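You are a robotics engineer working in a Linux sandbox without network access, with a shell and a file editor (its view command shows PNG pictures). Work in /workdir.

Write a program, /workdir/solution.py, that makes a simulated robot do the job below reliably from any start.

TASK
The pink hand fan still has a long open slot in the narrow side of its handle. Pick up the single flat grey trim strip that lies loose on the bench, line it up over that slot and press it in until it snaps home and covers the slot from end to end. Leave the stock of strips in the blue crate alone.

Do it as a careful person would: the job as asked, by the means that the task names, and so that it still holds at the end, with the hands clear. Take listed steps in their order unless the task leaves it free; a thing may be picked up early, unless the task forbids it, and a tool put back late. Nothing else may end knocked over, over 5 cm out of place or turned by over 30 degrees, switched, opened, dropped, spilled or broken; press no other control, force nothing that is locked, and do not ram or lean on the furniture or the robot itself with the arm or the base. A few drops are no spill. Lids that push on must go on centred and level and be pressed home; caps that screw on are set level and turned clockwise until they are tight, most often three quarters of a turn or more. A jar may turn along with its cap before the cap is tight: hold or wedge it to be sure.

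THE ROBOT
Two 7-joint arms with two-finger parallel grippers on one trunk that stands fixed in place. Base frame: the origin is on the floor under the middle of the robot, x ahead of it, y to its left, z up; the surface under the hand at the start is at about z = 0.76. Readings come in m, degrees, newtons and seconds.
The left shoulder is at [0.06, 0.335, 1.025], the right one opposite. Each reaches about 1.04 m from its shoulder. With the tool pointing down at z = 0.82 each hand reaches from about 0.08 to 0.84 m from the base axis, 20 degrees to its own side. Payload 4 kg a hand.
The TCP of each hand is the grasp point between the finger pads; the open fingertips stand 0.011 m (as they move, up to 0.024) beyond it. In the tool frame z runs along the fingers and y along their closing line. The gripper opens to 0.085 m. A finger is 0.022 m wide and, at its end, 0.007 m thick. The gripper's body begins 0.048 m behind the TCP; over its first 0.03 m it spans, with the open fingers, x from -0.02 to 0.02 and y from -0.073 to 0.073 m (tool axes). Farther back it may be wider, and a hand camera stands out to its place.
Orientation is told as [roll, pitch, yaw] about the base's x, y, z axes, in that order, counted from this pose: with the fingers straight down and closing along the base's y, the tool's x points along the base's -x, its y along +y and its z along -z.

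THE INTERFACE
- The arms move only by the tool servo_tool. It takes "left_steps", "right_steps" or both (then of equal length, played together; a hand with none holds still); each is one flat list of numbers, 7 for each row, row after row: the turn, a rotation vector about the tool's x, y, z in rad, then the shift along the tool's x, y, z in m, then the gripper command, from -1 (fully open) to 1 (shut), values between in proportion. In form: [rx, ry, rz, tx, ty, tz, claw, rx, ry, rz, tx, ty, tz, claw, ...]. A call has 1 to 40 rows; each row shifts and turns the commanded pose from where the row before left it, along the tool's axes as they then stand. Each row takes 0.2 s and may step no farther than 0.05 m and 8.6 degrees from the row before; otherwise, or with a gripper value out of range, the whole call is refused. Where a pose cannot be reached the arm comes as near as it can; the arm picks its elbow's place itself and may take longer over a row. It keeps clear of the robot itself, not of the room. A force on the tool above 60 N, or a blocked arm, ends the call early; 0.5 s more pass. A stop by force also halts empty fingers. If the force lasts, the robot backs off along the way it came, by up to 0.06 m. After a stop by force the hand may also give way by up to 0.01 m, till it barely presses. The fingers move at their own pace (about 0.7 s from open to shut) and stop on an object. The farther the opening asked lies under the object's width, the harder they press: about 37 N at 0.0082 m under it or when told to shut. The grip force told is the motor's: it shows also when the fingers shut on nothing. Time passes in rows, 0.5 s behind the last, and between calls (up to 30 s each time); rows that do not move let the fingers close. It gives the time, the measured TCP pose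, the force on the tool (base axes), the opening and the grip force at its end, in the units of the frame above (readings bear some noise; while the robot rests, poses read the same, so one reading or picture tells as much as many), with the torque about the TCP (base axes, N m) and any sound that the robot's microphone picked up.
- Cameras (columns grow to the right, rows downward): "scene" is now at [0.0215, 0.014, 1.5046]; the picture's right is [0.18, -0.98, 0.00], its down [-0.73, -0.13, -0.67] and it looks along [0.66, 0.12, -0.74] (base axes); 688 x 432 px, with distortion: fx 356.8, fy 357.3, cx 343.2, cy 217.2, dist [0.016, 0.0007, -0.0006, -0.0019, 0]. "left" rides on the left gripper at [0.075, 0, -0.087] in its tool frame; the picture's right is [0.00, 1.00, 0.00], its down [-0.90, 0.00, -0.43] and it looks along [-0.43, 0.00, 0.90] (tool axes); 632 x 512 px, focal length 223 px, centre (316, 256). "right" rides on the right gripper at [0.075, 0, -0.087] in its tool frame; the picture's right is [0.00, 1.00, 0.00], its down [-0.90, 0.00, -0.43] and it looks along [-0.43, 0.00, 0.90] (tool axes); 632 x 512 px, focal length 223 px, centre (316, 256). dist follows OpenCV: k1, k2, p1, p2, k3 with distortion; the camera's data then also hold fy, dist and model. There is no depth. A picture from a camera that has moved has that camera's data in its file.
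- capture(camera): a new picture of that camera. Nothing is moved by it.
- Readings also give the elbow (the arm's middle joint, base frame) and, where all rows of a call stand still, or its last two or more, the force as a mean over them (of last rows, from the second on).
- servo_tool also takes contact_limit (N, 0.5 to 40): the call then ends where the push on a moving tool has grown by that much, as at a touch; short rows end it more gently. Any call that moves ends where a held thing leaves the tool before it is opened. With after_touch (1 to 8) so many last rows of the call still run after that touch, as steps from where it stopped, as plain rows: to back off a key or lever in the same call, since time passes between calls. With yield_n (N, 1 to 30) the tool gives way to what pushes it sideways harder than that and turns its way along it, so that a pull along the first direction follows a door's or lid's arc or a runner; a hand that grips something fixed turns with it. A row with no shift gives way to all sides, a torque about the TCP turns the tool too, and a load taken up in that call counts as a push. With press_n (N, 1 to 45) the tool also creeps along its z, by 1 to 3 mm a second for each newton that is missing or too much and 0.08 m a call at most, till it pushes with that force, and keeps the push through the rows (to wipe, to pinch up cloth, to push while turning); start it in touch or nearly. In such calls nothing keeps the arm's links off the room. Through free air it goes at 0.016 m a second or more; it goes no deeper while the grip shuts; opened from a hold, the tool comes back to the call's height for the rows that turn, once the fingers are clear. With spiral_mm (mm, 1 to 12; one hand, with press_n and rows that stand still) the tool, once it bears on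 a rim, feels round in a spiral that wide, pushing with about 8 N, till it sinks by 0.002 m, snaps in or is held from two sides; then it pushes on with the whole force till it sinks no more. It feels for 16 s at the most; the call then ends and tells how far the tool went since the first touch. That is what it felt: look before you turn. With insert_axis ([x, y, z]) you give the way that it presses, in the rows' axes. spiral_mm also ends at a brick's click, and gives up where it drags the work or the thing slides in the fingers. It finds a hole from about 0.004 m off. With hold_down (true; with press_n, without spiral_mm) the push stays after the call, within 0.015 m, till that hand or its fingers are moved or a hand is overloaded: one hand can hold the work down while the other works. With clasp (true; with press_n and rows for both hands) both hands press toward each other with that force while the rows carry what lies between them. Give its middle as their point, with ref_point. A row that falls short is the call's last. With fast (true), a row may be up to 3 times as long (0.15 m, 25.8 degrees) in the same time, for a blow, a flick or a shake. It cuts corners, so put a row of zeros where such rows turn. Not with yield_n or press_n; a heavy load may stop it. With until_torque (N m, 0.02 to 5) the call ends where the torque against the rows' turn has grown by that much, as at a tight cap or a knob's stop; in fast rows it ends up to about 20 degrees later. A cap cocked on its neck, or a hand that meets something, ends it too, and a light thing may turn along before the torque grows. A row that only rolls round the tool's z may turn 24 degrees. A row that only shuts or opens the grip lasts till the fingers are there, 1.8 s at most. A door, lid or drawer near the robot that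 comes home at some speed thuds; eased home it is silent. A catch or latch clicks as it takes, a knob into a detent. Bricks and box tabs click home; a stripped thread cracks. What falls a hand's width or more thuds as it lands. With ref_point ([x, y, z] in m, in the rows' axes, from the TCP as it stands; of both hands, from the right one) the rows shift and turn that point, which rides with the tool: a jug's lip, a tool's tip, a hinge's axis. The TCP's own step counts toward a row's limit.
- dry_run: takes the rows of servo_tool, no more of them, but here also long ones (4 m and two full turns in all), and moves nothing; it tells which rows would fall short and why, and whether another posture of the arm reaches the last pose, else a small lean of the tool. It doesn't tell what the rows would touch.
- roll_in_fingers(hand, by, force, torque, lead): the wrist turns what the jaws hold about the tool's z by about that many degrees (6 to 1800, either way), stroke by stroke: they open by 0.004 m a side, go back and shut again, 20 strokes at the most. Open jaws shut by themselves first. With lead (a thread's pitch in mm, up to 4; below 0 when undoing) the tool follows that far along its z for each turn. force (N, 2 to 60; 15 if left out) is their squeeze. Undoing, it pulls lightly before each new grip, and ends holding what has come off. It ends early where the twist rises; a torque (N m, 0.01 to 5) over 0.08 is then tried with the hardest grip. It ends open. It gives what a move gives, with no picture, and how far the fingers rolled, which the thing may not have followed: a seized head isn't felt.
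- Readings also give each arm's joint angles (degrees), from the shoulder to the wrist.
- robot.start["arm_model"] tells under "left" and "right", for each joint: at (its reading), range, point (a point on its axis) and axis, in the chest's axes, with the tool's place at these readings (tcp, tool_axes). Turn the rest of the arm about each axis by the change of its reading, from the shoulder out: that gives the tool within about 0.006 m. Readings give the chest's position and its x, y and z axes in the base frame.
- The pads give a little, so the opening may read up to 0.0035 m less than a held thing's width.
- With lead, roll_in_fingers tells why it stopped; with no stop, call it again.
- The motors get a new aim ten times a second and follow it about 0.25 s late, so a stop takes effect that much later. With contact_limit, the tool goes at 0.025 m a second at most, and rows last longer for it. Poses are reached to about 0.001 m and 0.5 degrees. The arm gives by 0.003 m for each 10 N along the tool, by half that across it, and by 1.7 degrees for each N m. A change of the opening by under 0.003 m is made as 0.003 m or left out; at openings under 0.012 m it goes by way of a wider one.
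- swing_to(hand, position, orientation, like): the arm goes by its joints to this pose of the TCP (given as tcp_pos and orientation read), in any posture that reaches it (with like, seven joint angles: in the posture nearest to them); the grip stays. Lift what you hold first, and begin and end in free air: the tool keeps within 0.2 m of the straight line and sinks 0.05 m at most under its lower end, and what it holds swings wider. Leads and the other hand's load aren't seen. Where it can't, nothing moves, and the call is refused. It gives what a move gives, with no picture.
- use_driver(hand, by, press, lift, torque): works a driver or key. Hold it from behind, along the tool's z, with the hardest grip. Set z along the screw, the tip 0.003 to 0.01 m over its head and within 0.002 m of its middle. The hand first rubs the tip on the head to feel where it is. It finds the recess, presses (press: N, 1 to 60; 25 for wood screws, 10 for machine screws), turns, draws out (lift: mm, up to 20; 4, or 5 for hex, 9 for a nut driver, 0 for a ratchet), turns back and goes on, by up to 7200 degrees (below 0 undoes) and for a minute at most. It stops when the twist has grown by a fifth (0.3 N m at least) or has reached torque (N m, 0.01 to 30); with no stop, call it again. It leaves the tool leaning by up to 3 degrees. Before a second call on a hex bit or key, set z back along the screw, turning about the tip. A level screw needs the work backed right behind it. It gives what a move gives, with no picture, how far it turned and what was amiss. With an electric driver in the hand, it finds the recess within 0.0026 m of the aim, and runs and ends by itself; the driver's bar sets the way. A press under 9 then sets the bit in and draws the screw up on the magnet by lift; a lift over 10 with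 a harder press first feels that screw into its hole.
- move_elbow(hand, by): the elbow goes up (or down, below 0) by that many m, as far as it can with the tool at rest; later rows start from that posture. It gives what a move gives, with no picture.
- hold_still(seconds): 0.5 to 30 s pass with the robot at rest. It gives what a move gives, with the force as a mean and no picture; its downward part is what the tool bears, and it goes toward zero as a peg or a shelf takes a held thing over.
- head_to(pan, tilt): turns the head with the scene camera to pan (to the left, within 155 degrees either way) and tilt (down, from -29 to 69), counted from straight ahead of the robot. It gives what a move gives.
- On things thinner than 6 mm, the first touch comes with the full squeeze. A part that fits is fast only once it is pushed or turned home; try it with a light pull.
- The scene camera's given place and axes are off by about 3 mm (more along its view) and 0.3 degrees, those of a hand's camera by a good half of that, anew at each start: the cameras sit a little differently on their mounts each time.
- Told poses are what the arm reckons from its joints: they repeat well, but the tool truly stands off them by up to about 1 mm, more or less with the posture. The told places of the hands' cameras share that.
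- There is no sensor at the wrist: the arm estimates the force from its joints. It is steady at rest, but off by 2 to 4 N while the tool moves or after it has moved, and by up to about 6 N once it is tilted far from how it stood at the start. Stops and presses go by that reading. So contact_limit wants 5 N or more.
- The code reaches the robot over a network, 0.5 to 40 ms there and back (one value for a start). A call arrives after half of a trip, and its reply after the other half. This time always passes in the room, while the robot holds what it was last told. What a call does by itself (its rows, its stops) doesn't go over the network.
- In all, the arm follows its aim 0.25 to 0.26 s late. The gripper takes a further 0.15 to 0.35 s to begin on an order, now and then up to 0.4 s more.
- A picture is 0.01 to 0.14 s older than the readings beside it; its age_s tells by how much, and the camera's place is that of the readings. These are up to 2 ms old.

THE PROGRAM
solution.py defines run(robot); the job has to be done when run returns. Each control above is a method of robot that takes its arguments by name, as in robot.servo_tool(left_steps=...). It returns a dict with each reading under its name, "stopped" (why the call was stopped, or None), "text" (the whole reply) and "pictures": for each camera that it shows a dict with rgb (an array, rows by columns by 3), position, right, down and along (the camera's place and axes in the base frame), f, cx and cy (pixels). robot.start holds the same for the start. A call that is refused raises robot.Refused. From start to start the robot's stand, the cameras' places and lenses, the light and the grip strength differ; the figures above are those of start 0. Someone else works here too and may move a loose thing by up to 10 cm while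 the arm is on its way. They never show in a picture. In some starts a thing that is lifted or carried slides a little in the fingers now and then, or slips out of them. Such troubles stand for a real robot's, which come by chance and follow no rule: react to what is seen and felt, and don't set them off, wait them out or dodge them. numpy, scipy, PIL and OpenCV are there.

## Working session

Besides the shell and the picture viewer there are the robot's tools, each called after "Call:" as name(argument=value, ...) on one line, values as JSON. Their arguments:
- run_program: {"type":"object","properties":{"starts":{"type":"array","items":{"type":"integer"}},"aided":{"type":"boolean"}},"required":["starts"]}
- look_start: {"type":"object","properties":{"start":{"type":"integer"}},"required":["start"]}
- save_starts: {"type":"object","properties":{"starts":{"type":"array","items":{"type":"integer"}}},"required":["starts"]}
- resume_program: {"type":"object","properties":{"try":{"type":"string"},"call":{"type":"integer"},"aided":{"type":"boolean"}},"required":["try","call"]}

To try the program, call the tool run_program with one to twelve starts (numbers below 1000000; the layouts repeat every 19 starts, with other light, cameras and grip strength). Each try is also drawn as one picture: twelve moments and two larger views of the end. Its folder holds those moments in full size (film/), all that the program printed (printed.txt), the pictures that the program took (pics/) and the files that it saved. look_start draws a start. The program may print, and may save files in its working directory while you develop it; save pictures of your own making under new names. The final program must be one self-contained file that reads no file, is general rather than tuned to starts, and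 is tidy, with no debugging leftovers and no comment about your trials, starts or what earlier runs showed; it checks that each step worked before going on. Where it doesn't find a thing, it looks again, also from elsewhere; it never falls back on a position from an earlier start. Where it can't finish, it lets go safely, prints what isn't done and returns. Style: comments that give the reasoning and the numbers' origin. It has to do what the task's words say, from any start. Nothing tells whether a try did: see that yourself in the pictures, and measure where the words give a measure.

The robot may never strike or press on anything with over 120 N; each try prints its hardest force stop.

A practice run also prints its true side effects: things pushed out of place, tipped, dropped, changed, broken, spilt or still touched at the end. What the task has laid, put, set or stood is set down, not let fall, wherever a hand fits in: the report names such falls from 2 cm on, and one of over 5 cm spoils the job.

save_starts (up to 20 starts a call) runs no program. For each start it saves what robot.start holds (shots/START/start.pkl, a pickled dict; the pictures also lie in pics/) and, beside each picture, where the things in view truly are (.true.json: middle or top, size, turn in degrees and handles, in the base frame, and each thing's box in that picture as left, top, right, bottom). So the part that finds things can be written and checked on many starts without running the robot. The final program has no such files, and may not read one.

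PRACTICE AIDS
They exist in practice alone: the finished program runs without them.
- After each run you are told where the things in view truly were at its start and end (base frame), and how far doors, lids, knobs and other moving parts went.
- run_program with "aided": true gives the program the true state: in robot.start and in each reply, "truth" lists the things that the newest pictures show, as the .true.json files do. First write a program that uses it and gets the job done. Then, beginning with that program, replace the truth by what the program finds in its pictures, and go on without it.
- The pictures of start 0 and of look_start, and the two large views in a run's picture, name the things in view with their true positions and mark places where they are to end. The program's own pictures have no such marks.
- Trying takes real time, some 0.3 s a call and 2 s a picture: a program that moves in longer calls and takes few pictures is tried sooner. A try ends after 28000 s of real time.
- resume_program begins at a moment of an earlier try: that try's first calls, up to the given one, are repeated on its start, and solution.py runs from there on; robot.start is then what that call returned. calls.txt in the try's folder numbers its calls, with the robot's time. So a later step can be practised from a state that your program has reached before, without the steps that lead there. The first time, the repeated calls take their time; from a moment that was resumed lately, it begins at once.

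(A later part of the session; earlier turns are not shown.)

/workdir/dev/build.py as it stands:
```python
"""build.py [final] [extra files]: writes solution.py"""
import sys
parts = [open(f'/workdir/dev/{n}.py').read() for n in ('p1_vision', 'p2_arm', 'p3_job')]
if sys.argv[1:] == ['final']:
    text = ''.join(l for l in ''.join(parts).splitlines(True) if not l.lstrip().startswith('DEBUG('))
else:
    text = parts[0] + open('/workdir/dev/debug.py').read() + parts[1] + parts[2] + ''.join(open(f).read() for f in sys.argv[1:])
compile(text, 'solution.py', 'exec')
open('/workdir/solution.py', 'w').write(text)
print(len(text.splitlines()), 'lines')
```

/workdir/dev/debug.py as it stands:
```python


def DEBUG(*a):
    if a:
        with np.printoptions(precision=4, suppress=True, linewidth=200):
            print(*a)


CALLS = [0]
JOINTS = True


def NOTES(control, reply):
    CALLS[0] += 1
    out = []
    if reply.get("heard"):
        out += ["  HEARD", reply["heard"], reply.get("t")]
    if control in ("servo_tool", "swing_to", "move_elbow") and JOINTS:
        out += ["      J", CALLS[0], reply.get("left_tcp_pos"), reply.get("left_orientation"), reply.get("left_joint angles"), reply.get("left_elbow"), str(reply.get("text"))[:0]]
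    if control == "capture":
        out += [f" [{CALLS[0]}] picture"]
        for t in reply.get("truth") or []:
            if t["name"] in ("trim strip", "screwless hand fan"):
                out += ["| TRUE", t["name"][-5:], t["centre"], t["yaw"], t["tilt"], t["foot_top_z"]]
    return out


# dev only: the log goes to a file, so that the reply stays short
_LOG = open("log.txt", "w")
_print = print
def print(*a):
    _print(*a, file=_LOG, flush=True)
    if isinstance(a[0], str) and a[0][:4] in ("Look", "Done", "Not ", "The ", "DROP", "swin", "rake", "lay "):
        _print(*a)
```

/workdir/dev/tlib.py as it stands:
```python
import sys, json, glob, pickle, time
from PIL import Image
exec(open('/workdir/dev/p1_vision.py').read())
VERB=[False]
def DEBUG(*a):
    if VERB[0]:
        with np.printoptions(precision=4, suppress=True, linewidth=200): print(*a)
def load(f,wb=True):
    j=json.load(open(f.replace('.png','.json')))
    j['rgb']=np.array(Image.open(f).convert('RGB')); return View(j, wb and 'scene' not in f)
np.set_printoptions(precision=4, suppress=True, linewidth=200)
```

View /workdir/runs/053_start92058/film.png

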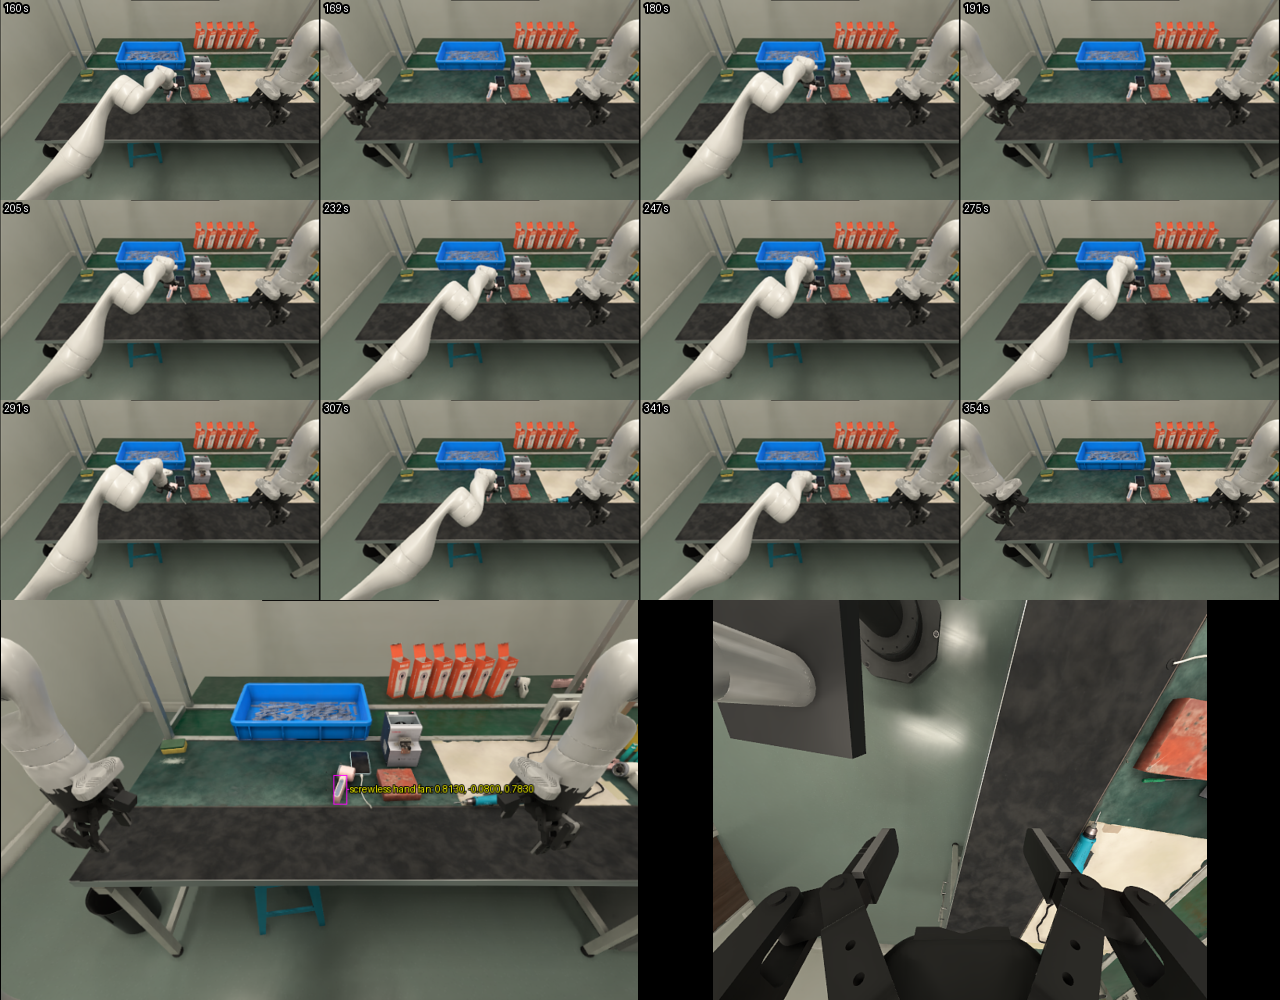

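```bash
cd /workdir && grep -v "^      J\|fit \|flat?\|fan?\|cutout" runs/053*/log.txt | cut -c1-200
```

```text
 [4] picture
 [6] picture
 [8] picture
found on the fan [ 0.8032 -0.0758  0.8037] [-16.8072   3.1767  -0.1791] slot [ 0.8041 -0.0769  0.8012] [-18.7101   3.1809  -0.0735]
hold left [ 0. 32.  0.]
 [10] picture
 [13] picture
    ring 0.126
 [15] picture
  covers (array([-0.4 ,  0.28,  0.95]), array([2.58, 0.05, 0.01]))
Looking again: the strip lies askew on the slot
  unwind [ -5.2   5.9  10.1  99.   -1.6  75.2 115.9] [ -9.9   5.8   3.6  99.   -0.2  75.1 113.6]
 [18] picture
 [20] picture
found on the fan [ 0.8035 -0.0766  0.8031] [-16.7934   3.1886  -0.1799] slot [ 0.8038 -0.0771  0.8009] [-18.6964   3.1928  -0.0739]
hold left [ 0. 32. -0.]
 [22] picture
 [25] picture
    ring 0.115
  landed [-0.6   0.4  -0.66] -0.12
  landed [0.1  0.54 0.09] 0.08
  pinched 0.0088 0.0 bench 0.76
Looking again: the fingers missed the strip
  unwind [ -0.9   5.8  14.4  98.7  -1.8  76.  115.6] [ -9.9   5.8   3.6  99.   -0.2  75.1 113.6]
 [32] picture
 [35] picture
found on the fan [ 0.8033 -0.0774  0.8023] [-16.3989   3.2025  -0.2   ] slot [ 0.8036 -0.0771  0.8008] [-18.3019   3.2074  -0.0936]
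hold left [ 0. 32. -0.]
 [37] picture
 [40] picture
    ring 0.122
 [42] picture
  covers (array([-0.86, -0.31,  1.98]), array([ 3.81,  0.11, -0.03]))
Looking again: the strip lies askew on the slot
  unwind [  3.6   6.   19.6  99.1  -2.2  75.3 116.6] [ -9.9   5.8   3.6  99.   -0.2  75.1 113.6]
 [45] picture
 [47] picture
found on the fan [ 0.803  -0.0771  0.803 ] [-16.428    3.2096  -0.2016] slot [ 0.8037 -0.0771  0.801 ] [-18.331    3.2145  -0.095 ]
hold left [-0. 32.  0.]
 [49] picture
 [52] picture
    ring 0.135
  landed [ 0.36 -0.16  0.39] 0.14
  landed [ 0.06 -0.24  0.52] 0.14
  landed [-0.28 -0.12  0.32] 0.14
  landed [-0.28 -0.27 -0.49] 0.14
  landed [-0.43  0.59  0.07] 0.14
  pinched 0.0136 17.7 bench 0.76
Looking again: the fingers missed the strip
  unwind [ 10.1   5.3  25.9 100.1  -2.5  75.1 115.9] [ -9.9   5.8   3.6  99.   -0.2  75.1 113.6]
 [62] picture
 [64] picture
found on the fan [ 0.8032 -0.0774  0.8025] [-16.4302   3.1895  -0.1996] slot [ 0.8035 -0.0771  0.8006] [-18.3332   3.1944  -0.0936]
hold left [ 0. 32. -0.]
 [66] picture
 [69] picture
    ring 0.136
 [71] picture
  covers (array([-0.32, -0.33,  1.62]), array([ 4.15,  0.18, -0.  ]))
Looking again: the strip lies askew on the slot
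  unwind [ 13.6   5.5  30.1 100.   -2.9  75.3 116.9] [ -9.9   5.8   3.6  99.   -0.2  75.1 113.6]
 [74] picture
 [76] picture
found on the fan [ 0.8034 -0.0774  0.8026] [-16.392    3.2075  -0.2034] slot [ 0.8034 -0.0775  0.8007] [-18.295    3.2125  -0.0968]
hold left [ 0. 32. -0.]
 [78] picture
 [81] picture
    ring 0.123
  landed [-0.59 -0.11  1.39] 0.0
  landed [ 0.29 -0.31  0.89] 0.0
  landed [-0.15  0.37  0.84] 0.0
  landed [-0.65  0.25 -0.22] -0.3
  pinched 0.0143 19.2 bench 0.76
 [91] picture
  grip [-1.289   0.4335 -0.0044] [-0.6434 33.3432  0.0174]
 [93] picture
  grip [-0.8857  0.6128  1.2685] [-0.8528 33.3148  0.0222]
  off [-0.5   1.94  5.24] -0.28
  landed [ 0.34 -0.15  0.25] -0.18
 [95] picture
  grip [-0.4503  0.8629  0.8993] [-0.2593 33.3206  0.0184]
  off [-0.16 -0.3   0.23] -0.9
  landed [ 0.01 -0.71  0.69] 0.0
  landed [-0.24 -0.25 -1.01] 0.1
  landed [-0.14  0.1  -0.31] 0.1
 [99] picture
  grip [-0.5505  0.8105  1.6663] [-1.2019 33.3129  0.0214]
  off [ 0.25  0.09 -0.31] 1.07
  landed [-0.5  -0.47 -0.2 ] 0.17
  landed [-0.15  0.38  0.  ] 0.17
 [102] picture
  grip [-0.6198  0.4498  1.1283] [-0.4638 33.3183  0.0208]
  off [-0.41  0.73  0.01] -0.64
  landed [ 0.38 -0.02  0.01] -0.14
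 [104] picture
  grip [-1.0471  1.0488  2.0936] [-0.3611 33.3197  0.02  ]
  off [ 0.6  -0.51  0.03] -0.16
 [108] picture
  covers (array([-0.31,  0.11,  0.85]), array([ 0.05, -0.04, -0.03]))
  stopped: stopped in row 20 (left hand): the force on the tool changed by as much as was asked; the commanded  [ 0.8031 -0.0782  0.8032]
  stopped: stopped in row 6 (left hand): the force on the tool changed by as much as was asked; the commanded p [ 0.8032 -0.0778  0.8032]
  press [1.5 1.6 2.2] [ 0.8032 -0.0778  0.8032] 43.2
  press [0.6 1.6 5.5] [ 0.8036 -0.0779  0.803 ] 43.0
  press [-1.1  2.5  9.4] [ 0.8037 -0.0781  0.8027] 42.7
  press [-2.7  2.4 13. ] [ 0.8038 -0.0782  0.8024] 42.4
  press [-2.7  1.9 15.5] [ 0.8039 -0.0783  0.8023] 42.3
  press [-4.8  3.1 19.4] [ 0.8041 -0.0783  0.8022] 42.2
  HEARD snap 344.1       J 117 [0.7975, -0.076, 0.8267] [0.6, 37.8, 161.9] [45.4, 66.5, 37.2, 54.5, -43.2, 31.2, 9.4] [0.3369, 0.059, 1.189] 
  press [-5.6  2.9 22.1] [ 0.8031 -0.0781  0.801 ] 41.0
 [120] picture
  covers (array([-0.27, -0.02,  0.04]), array([ 0.13, -0.13,  0.01]))
Done: the strip has snapped home and covers the slot.
```

```bash
cd /workdir && python3 dev/build.py final && grep -c DEBUG solution.py; awk 'length>100' solution.py; python3 -m pyflakes solution.py 2>&1 | head; cp solution.py dev/final_v4.py; diff dev/final_v3.py dev/final_v4.py; grep -n "open(\|truth\|start[0-9 ]" solution.py
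```

```text
1075 lines
0
python3.13: No module named pyflakes
310a311,312
>     # The strip's round ends fix it less well along its length than its sides do across it.
>     shifts = level_grid(MM * np.array([-1.5, 1.6, -0.6, 0.7]), 0, 0.3 * MM).reshape(-1, 3)
312c314
<     for centre in level_grid(around(pose((RING_X, 0, 0)), 0.6 * MM), 0, 0.3 * MM).reshape(-1, 3):
---
>     for centre in shifts + (RING_X, 0, 0):
315c317
<     return max(contrasts) > 0.02  # even blurred, the ring is 3 % darker; grain makes about 1 %
---
>     return max(contrasts) > 0.022  # even blurred, the ring is 3 % darker; grain makes up to 1.5 %
663c665
<         self.resisted = False          # whether the strip, as it lies, has been pressed in vain
---
>         self.misplaced = False         # seen askew from close by, or pressed in vain, as it lies
799c801
<         self.resisted = False
---
>         self.misplaced = False
927c929
<         slot = see_slot(view, self.slot)
---
>         slot = see_slot(view, self.slot, may_be_covered=True)
961c963
<         """Whether the strip lies over the slot from end to end, seen from just above it."""
---
>         """Whether the strip lies over the slot from end to end; None if it is not made out."""
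966c968
<         return strip is not None and agree(slot, strip, *COVERING)
---
>         return None if strip is None else agree(slot, strip, *COVERING)
971c973,977
<         if not self.covers_slot():
---
>         covers = self.covers_slot()
>         if covers is None:
>             raise Setback("the strip is not made out on the slot")
>         if not covers:
>             self.misplaced = True
990c996
<             self.resisted = True
---
>             self.misplaced = True
1016c1022
<                 elif self.resisted or not covering:
---
>                 elif self.misplaced or not covering:
```

Call:
run_program(starts=[5063,16064,27065,38066,49067,58068,73069,84070,195071,306072,417073,528074])

```text
start 5063: the program ran to its end; ended at 82 s after 48 calls; force stops 0; side effects: none; picture: runs/054_start5063/film.png
truly, at the start (base frame, m): screwless hand fan middle [0.813, -0.079, 0.783], turned -18.0 degrees; trim strip middle [0.72, 0.05, 0.761], turned -90.0 degrees; charging cable middle [0.814, -0.17, 0.763]; red work block middle [0.85, -0.3, 0.775], turned -88.0 degrees; driver bit middle [0.753, -0.511, 0.777], turned to -0.0 degrees (shut 0.0, open 360.0)
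truly, at the end (base frame, m): screwless hand fan middle [0.813, -0.079, 0.783], turned -18.0 degrees
truly, parts that move: driver bit turns from 0 (shut) to 360 (open) degrees: -0 at the start, -0 to -0 on the way, -0 at the end; fan head turns from 0 (shut) to 80 (open) degrees: 0 at the start, 0 to 0 on the way, 0 at the end; fan button slides from 0 (shut) to 1 (open) mm: -0 at the start, -0 to -0 on the way, -0 at the end
Done: the strip has snapped home and covers the slot.

start 16064: the program ran to its end; ended at 77 s after 46 calls; force stops 0; side effects: none; picture: runs/054_start16064/film.png
truly, at the start (base frame, m): screwless hand fan middle [0.813, -0.078, 0.783], turned -18.0 degrees; trim strip middle [0.72, 0.05, 0.761], turned -90.0 degrees
truly, at the end (base frame, m): screwless hand fan middle [0.813, -0.079, 0.783], turned -18.0 degrees
truly, parts that move: fan head turns from 0 (shut) to 80 (open) degrees: 0 at the start, 0 to 0 on the way, 0 at the end; fan button slides from 0 (shut) to 1 (open) mm: -0 at the start, -0 to -0 on the way, -0 at the end; driver bit turns from 0 (shut) to 360 (open) degrees: -0 at the start, -0 to -0 on the way, -0 at the end
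Done: the strip has snapped home and covers the slot.

start 27065: the program ran to its end; ended at 80 s after 48 calls; force stops 0; side effects: none; picture: runs/054_start27065/film.png
truly, at the start (base frame, m): screwless hand fan middle [0.813, -0.079, 0.783], turned -18.0 degrees; trim strip middle [0.72, 0.05, 0.761], turned -90.0 degrees
truly, at the end (base frame, m): screwless hand fan middle [0.813, -0.079, 0.783], turned -18.0 degrees
truly, parts that move: fan head turns from 0 (shut) to 80 (open) degrees: 0 at the start, 0 to 0 on the way, 0 at the end; fan button slides from 0 (shut) to 1 (open) mm: -0 at the start, -0 to -0 on the way, -0 at the end; driver bit turns from 0 (shut) to 360 (open) degrees: -0 at the start, -0 to -0 on the way, -0 at the end
Done: the strip has snapped home and covers the slot.

start 38066: the program ran to its end; ended at 77 s after 45 calls; force stops 0; side effects: none; picture: runs/054_start38066/film.png
truly, at the start (base frame, m): screwless hand fan middle [0.813, -0.079, 0.783], turned -18.0 degrees
truly, at the end (base frame, m): screwless hand fan middle [0.813, -0.079, 0.783], turned -18.0 degrees
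truly, parts that move: fan head turns from 0 (shut) to 80 (open) degrees: 0 at the start, 0 to 0 on the way, 0 at the end; fan button slides from 0 (shut) to 1 (open) mm: -0 at the start, -0 to -0 on the way, -0 at the end
Done: the strip has snapped home and covers the slot.

start 49067: the program ran to its end; ended at 81 s after 50 calls; force stops 0; side effects: none; picture: runs/054_start49067/film.png
truly, at the start (base frame, m): screwless hand fan middle [0.813, -0.078, 0.783], turned -18.0 degrees; charging cable middle [0.814, -0.17, 0.763]; trim strip middle [0.72, 0.05, 0.761], turned -90.0 degrees; red work block middle [0.85, -0.3, 0.775], turned -87.0 degrees; fan head middle [0.897, -0.106, 0.788], turned to 0.0 degrees (shut 0.0, open 80.0)
truly, at the end (base frame, m): screwless hand fan middle [0.813, -0.078, 0.783], turned -18.0 degrees
truly, parts that move: fan head turns from 0 (shut) to 80 (open) degrees: 0 at the start, 0 to 0 on the way, 0 at the end; fan button slides from 0 (shut) to 1 (open) mm: -0 at the start, -0 to -0 on the way, -0 at the end; driver bit turns from 0 (shut) to 360 (open) degrees: -0 at the start, -0 to -0 on the way, -0 at the end
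Done: the strip has snapped home and covers the slot.

start 58068: the program ran to its end; ended at 76 s after 45 calls; force stops 0; side effects: none; picture: runs/054_start58068/film.png
truly, at the start (base frame, m): screwless hand fan middle [0.713, -0.079, 0.783], turned -18.0 degrees; trim strip middle [0.62, 0.05, 0.761], turned -90.0 degrees; charging cable middle [0.714, -0.17, 0.763]; red work block middle [0.75, -0.3, 0.775], turned -88.0 degrees; driver bit middle [0.653, -0.511, 0.777], turned to -0.0 degrees (shut 0.0, open 360.0); small screwdriver middle [0.791, -0.375, 0.764], turned -78.0 degrees
truly, at the end (base frame, m): screwless hand fan middle [0.713, -0.079, 0.783], turned -18.0 degrees; driver bit middle [0.653, -0.511, 0.777], turned to -0.0 degrees (shut 0.0, open 360.0)
truly, parts that move: driver bit turns from 0 (shut) to 360 (open) degrees: -0 at the start, -0 to -0 on the way, -0 at the end; fan head turns from 0 (shut) to 80 (open) degrees: 0 at the start, 0 to 0 on the way, 0 at the end; fan button slides from 0 (shut) to 1 (open) mm: -0 at the start, -0 to -0 on the way, -0 at the end
Done: the strip has snapped home and covers the slot.

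start 73069: the program ran to its end; ended at 76 s after 47 calls; force stops 0; side effects: none; picture: runs/054_start73069/film.png
truly, at the start (base frame, m): screwless hand fan middle [0.763, -0.079, 0.783], turned -18.0 degrees; trim strip middle [0.67, 0.05, 0.761], turned -90.0 degrees; charging cable middle [0.764, -0.17, 0.763]; red work block middle [0.8, -0.3, 0.775], turned -88.0 degrees; driver bit middle [0.703, -0.511, 0.777], turned to -0.0 degrees (shut 0.0, open 360.0); small screwdriver middle [0.841, -0.375, 0.764], turned -78.0 degrees
truly, at the end (base frame, m): screwless hand fan middle [0.763, -0.079, 0.783], turned -18.0 degrees; driver bit middle [0.703, -0.511, 0.777], turned to -0.0 degrees (shut 0.0, open 360.0); small screw middle [0.708, -0.357, 0.761], turned 30.0 degrees
truly, parts that move: driver bit turns from 0 (shut) to 360 (open) degrees: -0 at the start, -0 to -0 on the way, -0 at the end; fan head turns from 0 (shut) to 80 (open) degrees: 0 at the start, 0 to 0 on the way, 0 at the end; fan button slides from 0 (shut) to 1 (open) mm: -0 at the start, -0 to -0 on the way, -0 at the end
Done: the strip has snapped home and covers the slot.

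start 84070: the program ran to its end; ended at 202 s after 120 calls; force stops 0; side effects: none; picture: runs/054_start84070/film.png
truly, at the start (base frame, m): screwless hand fan middle [0.763, -0.079, 0.783], turned -18.0 degrees; trim strip middle [0.67, 0.05, 0.761], turned -90.0 degrees; charging cable middle [0.764, -0.17, 0.763]; red work block middle [0.8, -0.3, 0.775], turned -88.0 degrees; driver bit middle [0.703, -0.511, 0.777], turned to -0.0 degrees (shut 0.0, open 360.0); small screwdriver middle [0.841, -0.375, 0.764], turned -78.0 degrees
truly, at the end (base frame, m): screwless hand fan middle [0.763, -0.079, 0.783], turned -18.0 degrees; driver bit middle [0.703, -0.511, 0.777], turned to -0.0 degrees (shut 0.0, open 360.0)
truly, parts that move: driver bit turns from 0 (shut) to 360 (open) degrees: -0 at the start, -0 to -0 on the way, -0 at the end; fan head turns from 0 (shut) to 80 (open) degrees: 0 at the start, 0 to 0 on the way, 0 at the end; fan button slides from 0 (shut) to 1 (open) mm: -0 at the start, -0 to -0 on the way, -0 at the end
Looking again: stopped in row 3 (left hand): the held thing left the tool; the commanded pose is now the measured one
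Looking again: stopped in row 3 (left hand): the held thing left the tool; the commanded pose is now the measured one
Done: the strip has snapped home and covers the slot.

start 195071: the program ran to its end; ended at 208 s after 122 calls; force stops 0; side effects: none; picture: runs/054_start195071/film.png
truly, at the start (base frame, m): screwless hand fan middle [0.763, -0.079, 0.783], turned -18.0 degrees; charging cable middle [0.764, -0.17, 0.763]; red work block middle [0.8, -0.3, 0.775], turned -88.0 degrees; trim strip middle [0.67, 0.05, 0.761], turned -90.0 degrees; driver bit middle [0.703, -0.511, 0.777], turned to -0.0 degrees (shut 0.0, open 360.0)
truly, at the end (base frame, m): screwless hand fan middle [0.764, -0.08, 0.783], turned -18.0 degrees; driver bit middle [0.703, -0.511, 0.777], turned to -0.0 degrees (shut 0.0, open 360.0)
truly, parts that move: driver bit turns from 0 (shut) to 360 (open) degrees: -0 at the start, -0 to -0 on the way, -0 at the end; fan head turns from 0 (shut) to 80 (open) degrees: 0 at the start, 0 to 0 on the way, 0 at the end; fan button slides from 0 (shut) to 1 (open) mm: -0 at the start, -0 to -0 on the way, -0 at the end
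Looking again: stopped in row 11 (left hand): the held thing left the tool; the commanded pose is now the measured one
Looking again: stopped in row 7 (left hand): the held thing left the tool; the commanded pose is now the measured one
Done: the strip has snapped home and covers the slot.

start 306072: the program ran to its end; ended at 73 s after 44 calls; force stops 0; side effects: none; picture: runs/054_start306072/film.png
truly, at the start (base frame, m): screwless hand fan middle [0.713, -0.079, 0.783], turned -18.0 degrees; trim strip middle [0.62, 0.05, 0.761], turned -90.0 degrees; red work block middle [0.75, -0.3, 0.775], turned -88.0 degrees; charging cable middle [0.714, -0.17, 0.763]; driver bit middle [0.653, -0.511, 0.777], turned to -0.0 degrees (shut 0.0, open 360.0); small screwdriver middle [0.791, -0.375, 0.764], turned -78.0 degrees
truly, at the end (base frame, m): screwless hand fan middle [0.713, -0.079, 0.783], turned -18.0 degrees; driver bit middle [0.653, -0.511, 0.777], turned to -0.0 degrees (shut 0.0, open 360.0)
truly, parts that move: driver bit turns from 0 (shut) to 360 (open) degrees: -0 at the start, -0 to -0 on the way, -0 at the end; fan head turns from 0 (shut) to 80 (open) degrees: 0 at the start, 0 to 0 on the way, 0 at the end; fan button slides from 0 (shut) to 1 (open) mm: -0 at the start, -0 to -0 on the way, -0 at the end
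Done: the strip has snapped home and covers the slot.

start 417073: the program ran to its end; ended at 76 s after 46 calls; force stops 0; side effects: none; picture: runs/054_start417073/film.png
truly, at the start (base frame, m): screwless hand fan middle [0.713, -0.079, 0.783], turned -18.0 degrees; trim strip middle [0.62, 0.05, 0.761], turned -90.0 degrees; charging cable middle [0.714, -0.17, 0.763]; red work block middle [0.75, -0.3, 0.775], turned -88.0 degrees; small screwdriver middle [0.791, -0.375, 0.764], turned -78.0 degrees; driver bit middle [0.653, -0.511, 0.777], turned to -0.0 degrees (shut 0.0, open 360.0); fan head middle [0.797, -0.106, 0.788], turned to 0.0 degrees (shut 0.0, open 80.0); charging plug middle [0.81, -0.171, 0.765], turned -91.0 degrees
truly, at the end (base frame, m): screwless hand fan middle [0.713, -0.079, 0.783], turned -18.0 degrees; driver bit middle [0.653, -0.511, 0.777], turned to -0.0 degrees (shut 0.0, open 360.0)
truly, parts that move: driver bit turns from 0 (shut) to 360 (open) degrees: -0 at the start, -0 to -0 on the way, -0 at the end; fan head turns from 0 (shut) to 80 (open) degrees: 0 at the start, 0 to 0 on the way, 0 at the end; fan button slides from 0 (shut) to 1 (open) mm: -0 at the start, -0 to -0 on the way, -0 at the end
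Done: the strip has snapped home and covers the slot.

start 528074: the program ran to its end; ended at 165 s after 93 calls; force stops 0; side effects: none; picture: runs/054_start528074/film.png
truly, at the start (base frame, m): screwless hand fan middle [0.713, -0.079, 0.783], turned -18.0 degrees; trim strip middle [0.62, 0.05, 0.761], turned -90.0 degrees; charging cable middle [0.714, -0.17, 0.763]; red work block middle [0.75, -0.3, 0.775], turned -88.0 degrees; fan head middle [0.797, -0.106, 0.788], turned to 0.0 degrees (shut 0.0, open 80.0); charging plug middle [0.81, -0.171, 0.765], turned -91.0 degrees; small screwdriver middle [0.791, -0.375, 0.764], turned -78.0 degrees; driver bit middle [0.653, -0.511, 0.777], turned to -0.0 degrees (shut 0.0, open 360.0)
truly, at the end (base frame, m): screwless hand fan middle [0.713, -0.079, 0.783], turned -18.0 degrees; driver bit middle [0.653, -0.511, 0.777], turned to -0.0 degrees (shut 0.0, open 360.0)
truly, parts that move: fan head turns from 0 (shut) to 80 (open) degrees: 0 at the start, 0 to 0 on the way, 0 at the end; driver bit turns from 0 (shut) to 360 (open) degrees: -0 at the start, -0 to -0 on the way, -0 at the end; fan button slides from 0 (shut) to 1 (open) mm: -0 at the start, -0 to -0 on the way, -0 at the end
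Looking again: stopped in row 3 (left hand): the held thing left the tool; the commanded pose is now the measured one
Done: the strip has snapped home and covers the slot.
```

```bash
cd /workdir && python3 dev/t_ends.py 054; cat dev/t_ends.py | head -40
```

```text
054_start5063 058_left.png (array([-0.71,  0.02]), np.float64(-0.09), 'ring', True)
054_start16064 056_left.png (array([-0.22, -0.06]), np.float64(-0.61), 'ring', True)
054_start27065 059_left.png (array([-0.35,  0.06]), np.float64(0.3), 'ring', True)
054_start38066 055_left.png (array([-0.34, -0.11]), np.float64(0.09), 'ring', True)
054_start49067 061_left.png (array([-0.44, -0.01]), np.float64(-0.0), 'ring', True)
054_start58068 055_left.png (array([-0.23, -0.1 ]), np.float64(-0.42), 'ring', True)
054_start73069 057_left.png (array([-0.29, -0.09]), np.float64(0.0), 'ring', True)
054_start84070 144_left.png (array([-0.67,  0.06]), np.float64(0.12), 'ring', True)
054_start195071 148_left.png (array([-0.41,  0.02]), np.float64(-0.09), 'ring', True)
054_start306072 053_left.png (array([-0.76, -0.04]), np.float64(0.07), 'ring', True)
054_start417073 056_left.png (array([-0.28,  0.02]), np.float64(-0.38), 'ring', True)
054_start528074 114_left.png (array([-0.36,  0.04]), np.float64(0.04), 'ring', True)
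exec(open('/workdir/dev/tlib.py').read())
import os
run=sys.argv[1]; tiles=[]
for d in sorted(glob.glob(f'/workdir/runs/{run}_start*'),key=lambda d:int(d.split('start')[1])):
    f=[f for f in sorted(glob.glob(d+'/pics/*.png')) if 'scene' not in f][-1]
    v=load(f)
    near=pose((*v.position[:2],BENCH_Z+RIM_HEIGHT))
    fan=fan_candidates(v,around(near,0.25),2*MM)[0][1]
    slot=fit_handle(v,fan@pose(slope=FAN_SLOPE))
    if slot is None: print(d,'no handle'); slot=fan
    s=see_strip_on_fan(v,slot)
    r=relative(slot,s) if s is not None else None
    print(d.split('/')[-1],f.split('/')[-1],None if r is None else ((r[:2,3]*1e3).round(2),round(angles(r)[0],2),'ring',bool(shows_ring(v,s))))
    xs,ys=np.meshgrid(np.arange(-55,75,0.22)*MM,np.arange(20,-20,-0.22)*MM)
    px=v.project(place(slot,np.stack([xs,ys,0*xs],-1))).astype(np.float32)
    t=cv2.remap(v.picture['rgb'],px[...,0],px[...,1],cv2.INTER_CUBIC)
    cv2.putText(t,d.split('start')[1],(4,18),0,0.6,(255,255,0),2); tiles.append(t)
while len(tiles)%3: tiles.append(0*tiles[0])
Image.fromarray(np.vstack([np.hstack(tiles[i:i+3]) for i in range(0,len(tiles),3)])).save('/workdir/dev/ends.png')
```

View /workdir/dev/ends.png

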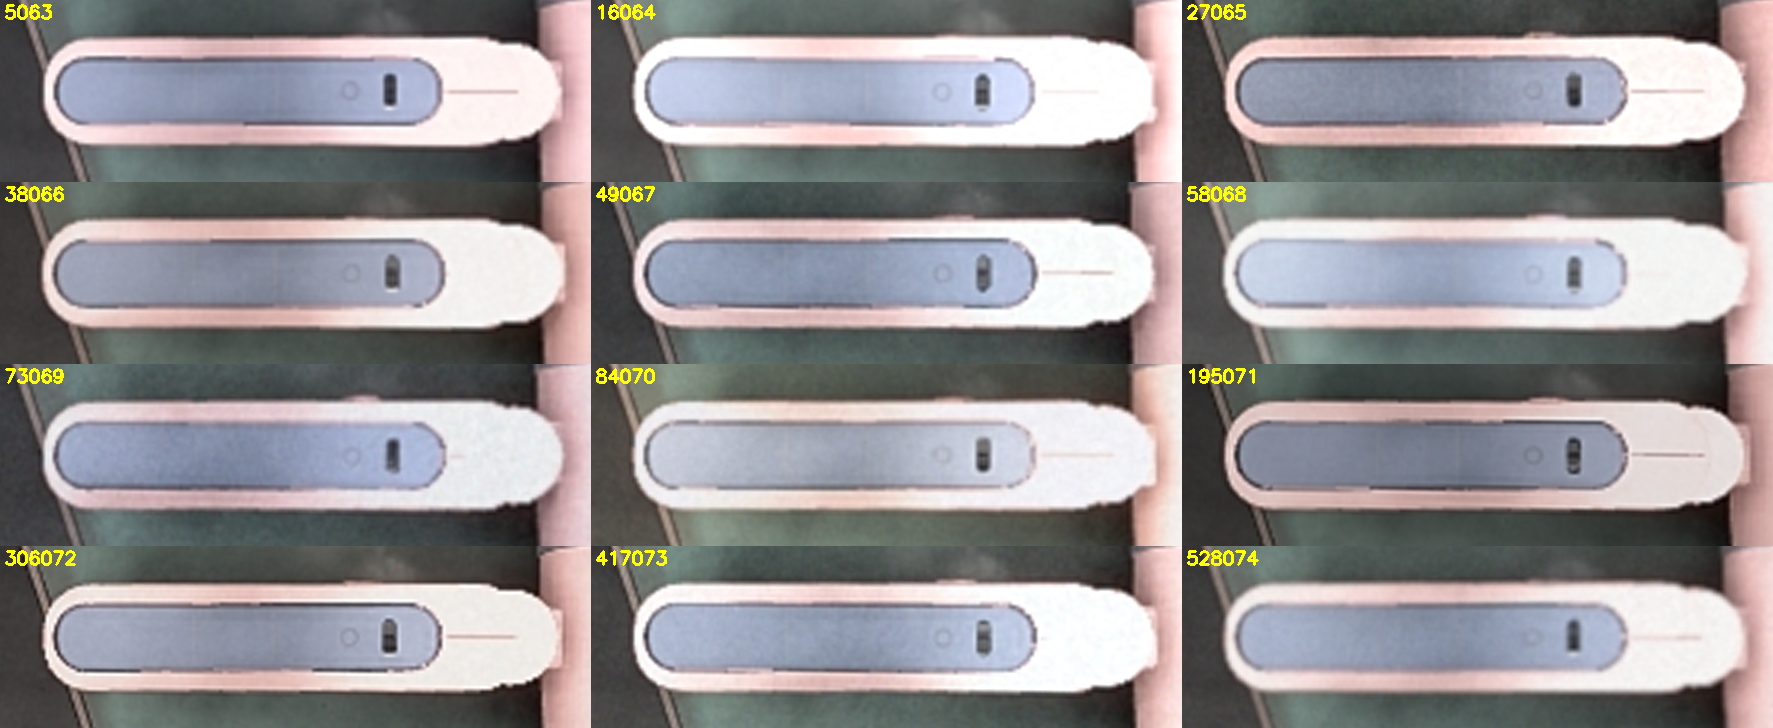

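Call:
run_program(starts=[639075,740076,851077,962078,6079,17080,28081,39082,50083,61084,72085,83086])

```text
start 639075: the program ran to its end; ended at 76 s after 44 calls; force stops 0; side effects: none; picture: runs/055_start639075/film.png
truly, at the start (base frame, m): screwless hand fan middle [0.713, -0.079, 0.783], turned -18.0 degrees; trim strip middle [0.62, 0.05, 0.761], turned -90.0 degrees; charging cable middle [0.714, -0.17, 0.763]; red work block middle [0.75, -0.3, 0.775], turned -88.0 degrees; small screwdriver middle [0.791, -0.375, 0.764], turned -78.0 degrees; driver bit middle [0.653, -0.511, 0.777], turned to -0.0 degrees (shut 0.0, open 360.0); fan head middle [0.797, -0.106, 0.788], turned to 0.0 degrees (shut 0.0, open 80.0); charging plug middle [0.81, -0.171, 0.765], turned -91.0 degrees
truly, at the end (base frame, m): screwless hand fan middle [0.713, -0.079, 0.783], turned -18.0 degrees; driver bit middle [0.653, -0.511, 0.777], turned to -0.0 degrees (shut 0.0, open 360.0); small screw middle [0.658, -0.357, 0.761], turned 30.0 degrees
truly, parts that move: driver bit turns from 0 (shut) to 360 (open) degrees: -0 at the start, -0 to -0 on the way, -0 at the end; fan head turns from 0 (shut) to 80 (open) degrees: 0 at the start, 0 to 0 on the way, 0 at the end; fan button slides from 0 (shut) to 1 (open) mm: -0 at the start, -0 to -0 on the way, -0 at the end
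Done: the strip has snapped home and covers the slot.

start 740076: the program ran to its end; ended at 77 s after 47 calls; force stops 0; side effects: none; picture: runs/055_start740076/film.png
truly, at the start (base frame, m): screwless hand fan middle [0.713, -0.078, 0.783], turned -18.0 degrees; charging cable middle [0.714, -0.17, 0.763]; red work block middle [0.75, -0.3, 0.775], turned -87.0 degrees; trim strip middle [0.62, 0.05, 0.761], turned -90.0 degrees; fan head middle [0.797, -0.106, 0.788], turned to 0.0 degrees (shut 0.0, open 80.0); charging plug middle [0.81, -0.171, 0.765], turned -91.0 degrees; small screwdriver middle [0.791, -0.374, 0.764], turned -78.0 degrees; driver bit middle [0.653, -0.511, 0.777], turned to -0.0 degrees (shut 0.0, open 360.0)
truly, at the end (base frame, m): screwless hand fan middle [0.713, -0.079, 0.783], turned -18.0 degrees; driver bit middle [0.653, -0.511, 0.777], turned to -0.0 degrees (shut 0.0, open 360.0)
truly, parts that move: fan head turns from 0 (shut) to 80 (open) degrees: 0 at the start, 0 to 0 on the way, 0 at the end; driver bit turns from 0 (shut) to 360 (open) degrees: -0 at the start, -0 to -0 on the way, -0 at the end; fan button slides from 0 (shut) to 1 (open) mm: -0 at the start, -0 to -0 on the way, -0 at the end
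Done: the strip has snapped home and covers the slot.

start 851077: the program ran to its end; ended at 84 s after 57 calls; force stops 0; side effects: none; picture: runs/055_start851077/film.png
truly, at the start (base frame, m): screwless hand fan middle [0.713, -0.079, 0.783], turned -18.0 degrees; trim strip middle [0.62, 0.05, 0.761], turned -90.0 degrees; charging cable middle [0.714, -0.17, 0.763]; red work block middle [0.75, -0.3, 0.775], turned -88.0 degrees; small screwdriver middle [0.791, -0.375, 0.764], turned -78.0 degrees; driver bit middle [0.653, -0.511, 0.777], turned to -0.0 degrees (shut 0.0, open 360.0); fan head middle [0.797, -0.106, 0.788], turned to 0.0 degrees (shut 0.0, open 80.0); charging plug middle [0.81, -0.171, 0.765], turned -91.0 degrees
truly, at the end (base frame, m): screwless hand fan middle [0.713, -0.079, 0.783], turned -18.0 degrees; driver bit middle [0.653, -0.511, 0.777], turned to -0.0 degrees (shut 0.0, open 360.0)
truly, parts that move: driver bit turns from 0 (shut) to 360 (open) degrees: -0 at the start, -0 to -0 on the way, -0 at the end; fan head turns from 0 (shut) to 80 (open) degrees: 0 at the start, 0 to 0 on the way, 0 at the end; fan button slides from 0 (shut) to 1 (open) mm: -0 at the start, -0 to -0 on the way, -0 at the end
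Done: the strip has snapped home and covers the slot.

start 962078: the program ran to its end; ended at 76 s after 46 calls; force stops 0; side effects: none; picture: runs/055_start962078/film.png
truly, at the start (base frame, m): screwless hand fan middle [0.713, -0.079, 0.783], turned -18.0 degrees; trim strip middle [0.62, 0.05, 0.761], turned -90.0 degrees; charging cable middle [0.714, -0.17, 0.763]; red work block middle [0.75, -0.3, 0.775], turned -88.0 degrees; small screwdriver middle [0.791, -0.375, 0.764], turned -78.0 degrees; driver bit middle [0.653, -0.511, 0.777], turned to -0.0 degrees (shut 0.0, open 360.0); fan head middle [0.797, -0.106, 0.788], turned to 0.0 degrees (shut 0.0, open 80.0); charging plug middle [0.81, -0.171, 0.765], turned -91.0 degrees
truly, at the end (base frame, m): screwless hand fan middle [0.713, -0.079, 0.783], turned -18.0 degrees; driver bit middle [0.653, -0.511, 0.777], turned to -0.0 degrees (shut 0.0, open 360.0)
truly, parts that move: driver bit turns from 0 (shut) to 360 (open) degrees: -0 at the start, -0 to -0 on the way, -0 at the end; fan head turns from 0 (shut) to 80 (open) degrees: 0 at the start, 0 to 0 on the way, 0 at the end; fan button slides from 0 (shut) to 1 (open) mm: -0 at the start, -0 to -0 on the way, -0 at the end
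Done: the strip has snapped home and covers the slot.

start 6079: the program ran to its end; ended at 79 s after 45 calls; force stops 0; side effects: none; picture: runs/055_start6079/film.png
truly, at the start (base frame, m): screwless hand fan middle [0.763, -0.079, 0.783], turned -18.0 degrees; charging cable middle [0.764, -0.17, 0.763]; trim strip middle [0.67, 0.05, 0.761], turned -90.0 degrees; red work block middle [0.8, -0.3, 0.775], turned -88.0 degrees; small screwdriver middle [0.841, -0.375, 0.764], turned -78.0 degrees; driver bit middle [0.703, -0.511, 0.777], turned to -0.0 degrees (shut 0.0, open 360.0); fan head middle [0.847, -0.106, 0.788], turned to 0.0 degrees (shut 0.0, open 80.0)
truly, at the end (base frame, m): screwless hand fan middle [0.763, -0.079, 0.783], turned -18.0 degrees; driver bit middle [0.703, -0.511, 0.777], turned to -0.0 degrees (shut 0.0, open 360.0); small screw middle [0.708, -0.357, 0.761], turned 30.0 degrees
truly, parts that move: driver bit turns from 0 (shut) to 360 (open) degrees: -0 at the start, -0 to -0 on the way, -0 at the end; fan head turns from 0 (shut) to 80 (open) degrees: 0 at the start, 0 to 0.1 on the way, 0.1 at the end; fan button slides from 0 (shut) to 1 (open) mm: -0 at the start, -0 to -0 on the way, -0 at the end
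Done: the strip has snapped home and covers the slot.

start 17080: the program ran to its end; ended at 77 s after 47 calls; force stops 0; side effects: none; picture: runs/055_start17080/film.png
truly, at the start (base frame, m): screwless hand fan middle [0.763, -0.079, 0.783], turned -18.0 degrees; trim strip middle [0.67, 0.05, 0.761], turned -90.0 degrees; charging cable middle [0.764, -0.17, 0.763]; driver bit middle [0.703, -0.511, 0.777], turned to -0.0 degrees (shut 0.0, open 360.0); red work block middle [0.8, -0.3, 0.775], turned -88.0 degrees
truly, at the end (base frame, m): screwless hand fan middle [0.763, -0.079, 0.783], turned -18.0 degrees; driver bit middle [0.703, -0.511, 0.777], turned to -0.0 degrees (shut 0.0, open 360.0)
truly, parts that move: driver bit turns from 0 (shut) to 360 (open) degrees: -0 at the start, -0 to -0 on the way, -0 at the end; fan head turns from 0 (shut) to 80 (open) degrees: 0 at the start, 0 to 0 on the way, 0 at the end; fan button slides from 0 (shut) to 1 (open) mm: -0 at the start, -0 to -0 on the way, -0 at the end
Done: the strip has snapped home and covers the slot.

start 28081: the program ran to its end; ended at 77 s after 47 calls; force stops 0; side effects: none; picture: runs/055_start28081/film.png
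truly, at the start (base frame, m): screwless hand fan middle [0.763, -0.079, 0.783], turned -18.0 degrees; trim strip middle [0.67, 0.05, 0.761], turned -90.0 degrees; charging cable middle [0.764, -0.17, 0.763]; red work block middle [0.8, -0.3, 0.775], turned -88.0 degrees
truly, at the end (base frame, m): screwless hand fan middle [0.763, -0.079, 0.783], turned -18.0 degrees; driver bit middle [0.703, -0.511, 0.777], turned to -0.0 degrees (shut 0.0, open 360.0)
truly, parts that move: driver bit turns from 0 (shut) to 360 (open) degrees: -0 at the start, -0 to -0 on the way, -0 at the end; fan head turns from 0 (shut) to 80 (open) degrees: 0 at the start, 0 to 0 on the way, 0 at the end; fan button slides from 0 (shut) to 1 (open) mm: -0 at the start, -0 to -0 on the way, -0 at the end
Done: the strip has snapped home and covers the slot.

start 39082: the program ran to its end; ended at 75 s after 44 calls; force stops 0; side effects: none; picture: runs/055_start39082/film.png
truly, at the start (base frame, m): screwless hand fan middle [0.763, -0.078, 0.783], turned -18.0 degrees; trim strip middle [0.67, 0.05, 0.761], turned -90.0 degrees; charging cable middle [0.764, -0.17, 0.763]; red work block middle [0.8, -0.3, 0.775], turned -87.0 degrees; fan head middle [0.847, -0.106, 0.788], turned to 0.0 degrees (shut 0.0, open 80.0); charging plug middle [0.86, -0.171, 0.765], turned -91.0 degrees; driver bit middle [0.703, -0.511, 0.777], turned to -0.0 degrees (shut 0.0, open 360.0)
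truly, at the end (base frame, m): screwless hand fan middle [0.763, -0.079, 0.783], turned -18.0 degrees; driver bit middle [0.703, -0.511, 0.777], turned to -0.0 degrees (shut 0.0, open 360.0)
truly, parts that move: fan head turns from 0 (shut) to 80 (open) degrees: 0 at the start, 0 to 0 on the way, 0 at the end; driver bit turns from 0 (shut) to 360 (open) degrees: -0 at the start, -0 to -0 on the way, -0 at the end; fan button slides from 0 (shut) to 1 (open) mm: -0 at the start, -0 to -0 on the way, -0 at the end
Done: the strip has snapped home and covers the slot.

start 50083: the program ran to its end; ended at 80 s after 50 calls; force stops 0; side effects: none; picture: runs/055_start50083/film.png
truly, at the start (base frame, m): screwless hand fan middle [0.763, -0.079, 0.783], turned -18.0 degrees; trim strip middle [0.67, 0.05, 0.761], turned -90.0 degrees; charging cable middle [0.764, -0.17, 0.763]; red work block middle [0.8, -0.3, 0.775], turned -88.0 degrees; fan head middle [0.847, -0.106, 0.788], turned to 0.0 degrees (shut 0.0, open 80.0); charging plug middle [0.86, -0.171, 0.765], turned -91.0 degrees; driver bit middle [0.703, -0.511, 0.777], turned to -0.0 degrees (shut 0.0, open 360.0)
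truly, at the end (base frame, m): screwless hand fan middle [0.763, -0.079, 0.783], turned -18.0 degrees; driver bit middle [0.703, -0.511, 0.777], turned to -0.0 degrees (shut 0.0, open 360.0)
truly, parts that move: fan head turns from 0 (shut) to 80 (open) degrees: 0 at the start, 0 to 0 on the way, 0 at the end; driver bit turns from 0 (shut) to 360 (open) degrees: -0 at the start, -0 to -0 on the way, -0 at the end; fan button slides from 0 (shut) to 1 (open) mm: -0 at the start, -0 to -0 on the way, -0 at the end
Done: the strip has snapped home and covers the slot.

start 61084: the program ran to its end; ended at 79 s after 48 calls; force stops 0; side effects: none; picture: runs/055_start61084/film.png
truly, at the start (base frame, m): screwless hand fan middle [0.763, -0.078, 0.783], turned -18.0 degrees; trim strip middle [0.67, 0.05, 0.761], turned -90.0 degrees
truly, at the end (base frame, m): screwless hand fan middle [0.763, -0.079, 0.783], turned -18.0 degrees; driver bit middle [0.703, -0.511, 0.777], turned to -0.0 degrees (shut 0.0, open 360.0)
truly, parts that move: driver bit turns from 0 (shut) to 360 (open) degrees: -0 at the start, -0 to -0 on the way, -0 at the end; fan head turns from 0 (shut) to 80 (open) degrees: 0 at the start, 0 to 0 on the way, 0 at the end; fan button slides from 0 (shut) to 1 (open) mm: -0 at the start, -0 to -0 on the way, -0 at the end
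Done: the strip has snapped home and covers the slot.

start 72085: the program ran to its end; ended at 84 s after 50 calls; force stops 0; side effects: none; picture: runs/055_start72085/film.png
truly, at the start (base frame, m): screwless hand fan middle [0.763, -0.079, 0.783], turned -18.0 degrees; trim strip middle [0.67, 0.05, 0.761], turned -90.0 degrees; charging cable middle [0.764, -0.17, 0.763]
truly, at the end (base frame, m): screwless hand fan middle [0.763, -0.079, 0.783], turned -18.0 degrees; driver bit middle [0.703, -0.511, 0.777], turned to -0.0 degrees (shut 0.0, open 360.0); small screw middle [0.708, -0.357, 0.761], turned 30.0 degrees
truly, parts that move: driver bit turns from 0 (shut) to 360 (open) degrees: -0 at the start, -0 to -0 on the way, -0 at the end; fan head turns from 0 (shut) to 80 (open) degrees: 0 at the start, 0 to 0 on the way, 0 at the end; fan button slides from 0 (shut) to 1 (open) mm: -0 at the start, -0 to -0 on the way, -0 at the end
Done: the strip has snapped home and covers the slot.

start 83086: the program ran to its end; ended at 76 s after 44 calls; force stops 0; side effects: none; picture: runs/055_start83086/film.png
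truly, at the start (base frame, m): screwless hand fan middle [0.763, -0.078, 0.783], turned -18.0 degrees; trim strip middle [0.67, 0.05, 0.761], turned -90.0 degrees
truly, at the end (base frame, m): screwless hand fan middle [0.763, -0.079, 0.783], turned -18.0 degrees; driver bit middle [0.703, -0.511, 0.777], turned to -0.0 degrees (shut 0.0, open 360.0); small screw middle [0.708, -0.357, 0.761], turned 30.0 degrees
truly, parts that move: driver bit turns from 0 (shut) to 360 (open) degrees: -0 at the start, -0 to -0 on the way, -0 at the end; fan head turns from 0 (shut) to 80 (open) degrees: 0 at the start, 0 to 0 on the way, 0 at the end; fan button slides from 0 (shut) to 1 (open) mm: -0 at the start, -0 to -0 on the way, -0 at the end
Done: the strip has snapped home and covers the slot.
```

```bash
cd /workdir && python3 dev/t_ends.py 055; cmp solution.py dev/final_v4.py && echo "solution.py is the tested build"; cat runs/05[45]_*/printed.txt | sort | uniq -c
```

```text
055_start6079 055_left.png (array([-0.4 ,  0.11]), np.float64(-0.2), 'ring', True)
055_start17080 057_left.png (array([-0.16, -0.07]), np.float64(-0.29), 'ring', True)
055_start28081 057_left.png (array([-0.18,  0.04]), np.float64(0.28), 'ring', True)
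055_start39082 054_left.png (array([-0.7 ,  0.02]), np.float64(-0.17), 'ring', True)
055_start50083 061_left.png (array([-0.71, -0.02]), np.float64(0.16), 'ring', True)
055_start61084 058_left.png (array([-0.2 , -0.04]), np.float64(-0.41), 'ring', True)
055_start72085 062_left.png (array([-0.51, -0.14]), np.float64(-0.02), 'ring', True)
055_start83086 054_left.png None
055_start639075 054_left.png (array([-0.39,  0.08]), np.float64(-0.08), 'ring', True)
055_start740076 057_left.png (array([ 0.1 , -0.03]), np.float64(-0.21), 'ring', True)
055_start851077 069_left.png (array([ 0.2 , -0.23]), np.float64(-0.17), 'ring', True)
055_start962078 056_left.png (array([-0.31,  0.02]), np.float64(0.19), 'ring', True)
solution.py is the tested build
     24 Done: the strip has snapped home and covers the slot.
      1 Looking again: stopped in row 11 (left hand): the held thing left the tool; the commanded pose is now the measured one
      3 Looking again: stopped in row 3 (left hand): the held thing left the tool; the commanded pose is now the measured one
      1 Looking again: stopped in row 7 (left hand): the held thing left the tool; the commanded pose is now the measured one
```

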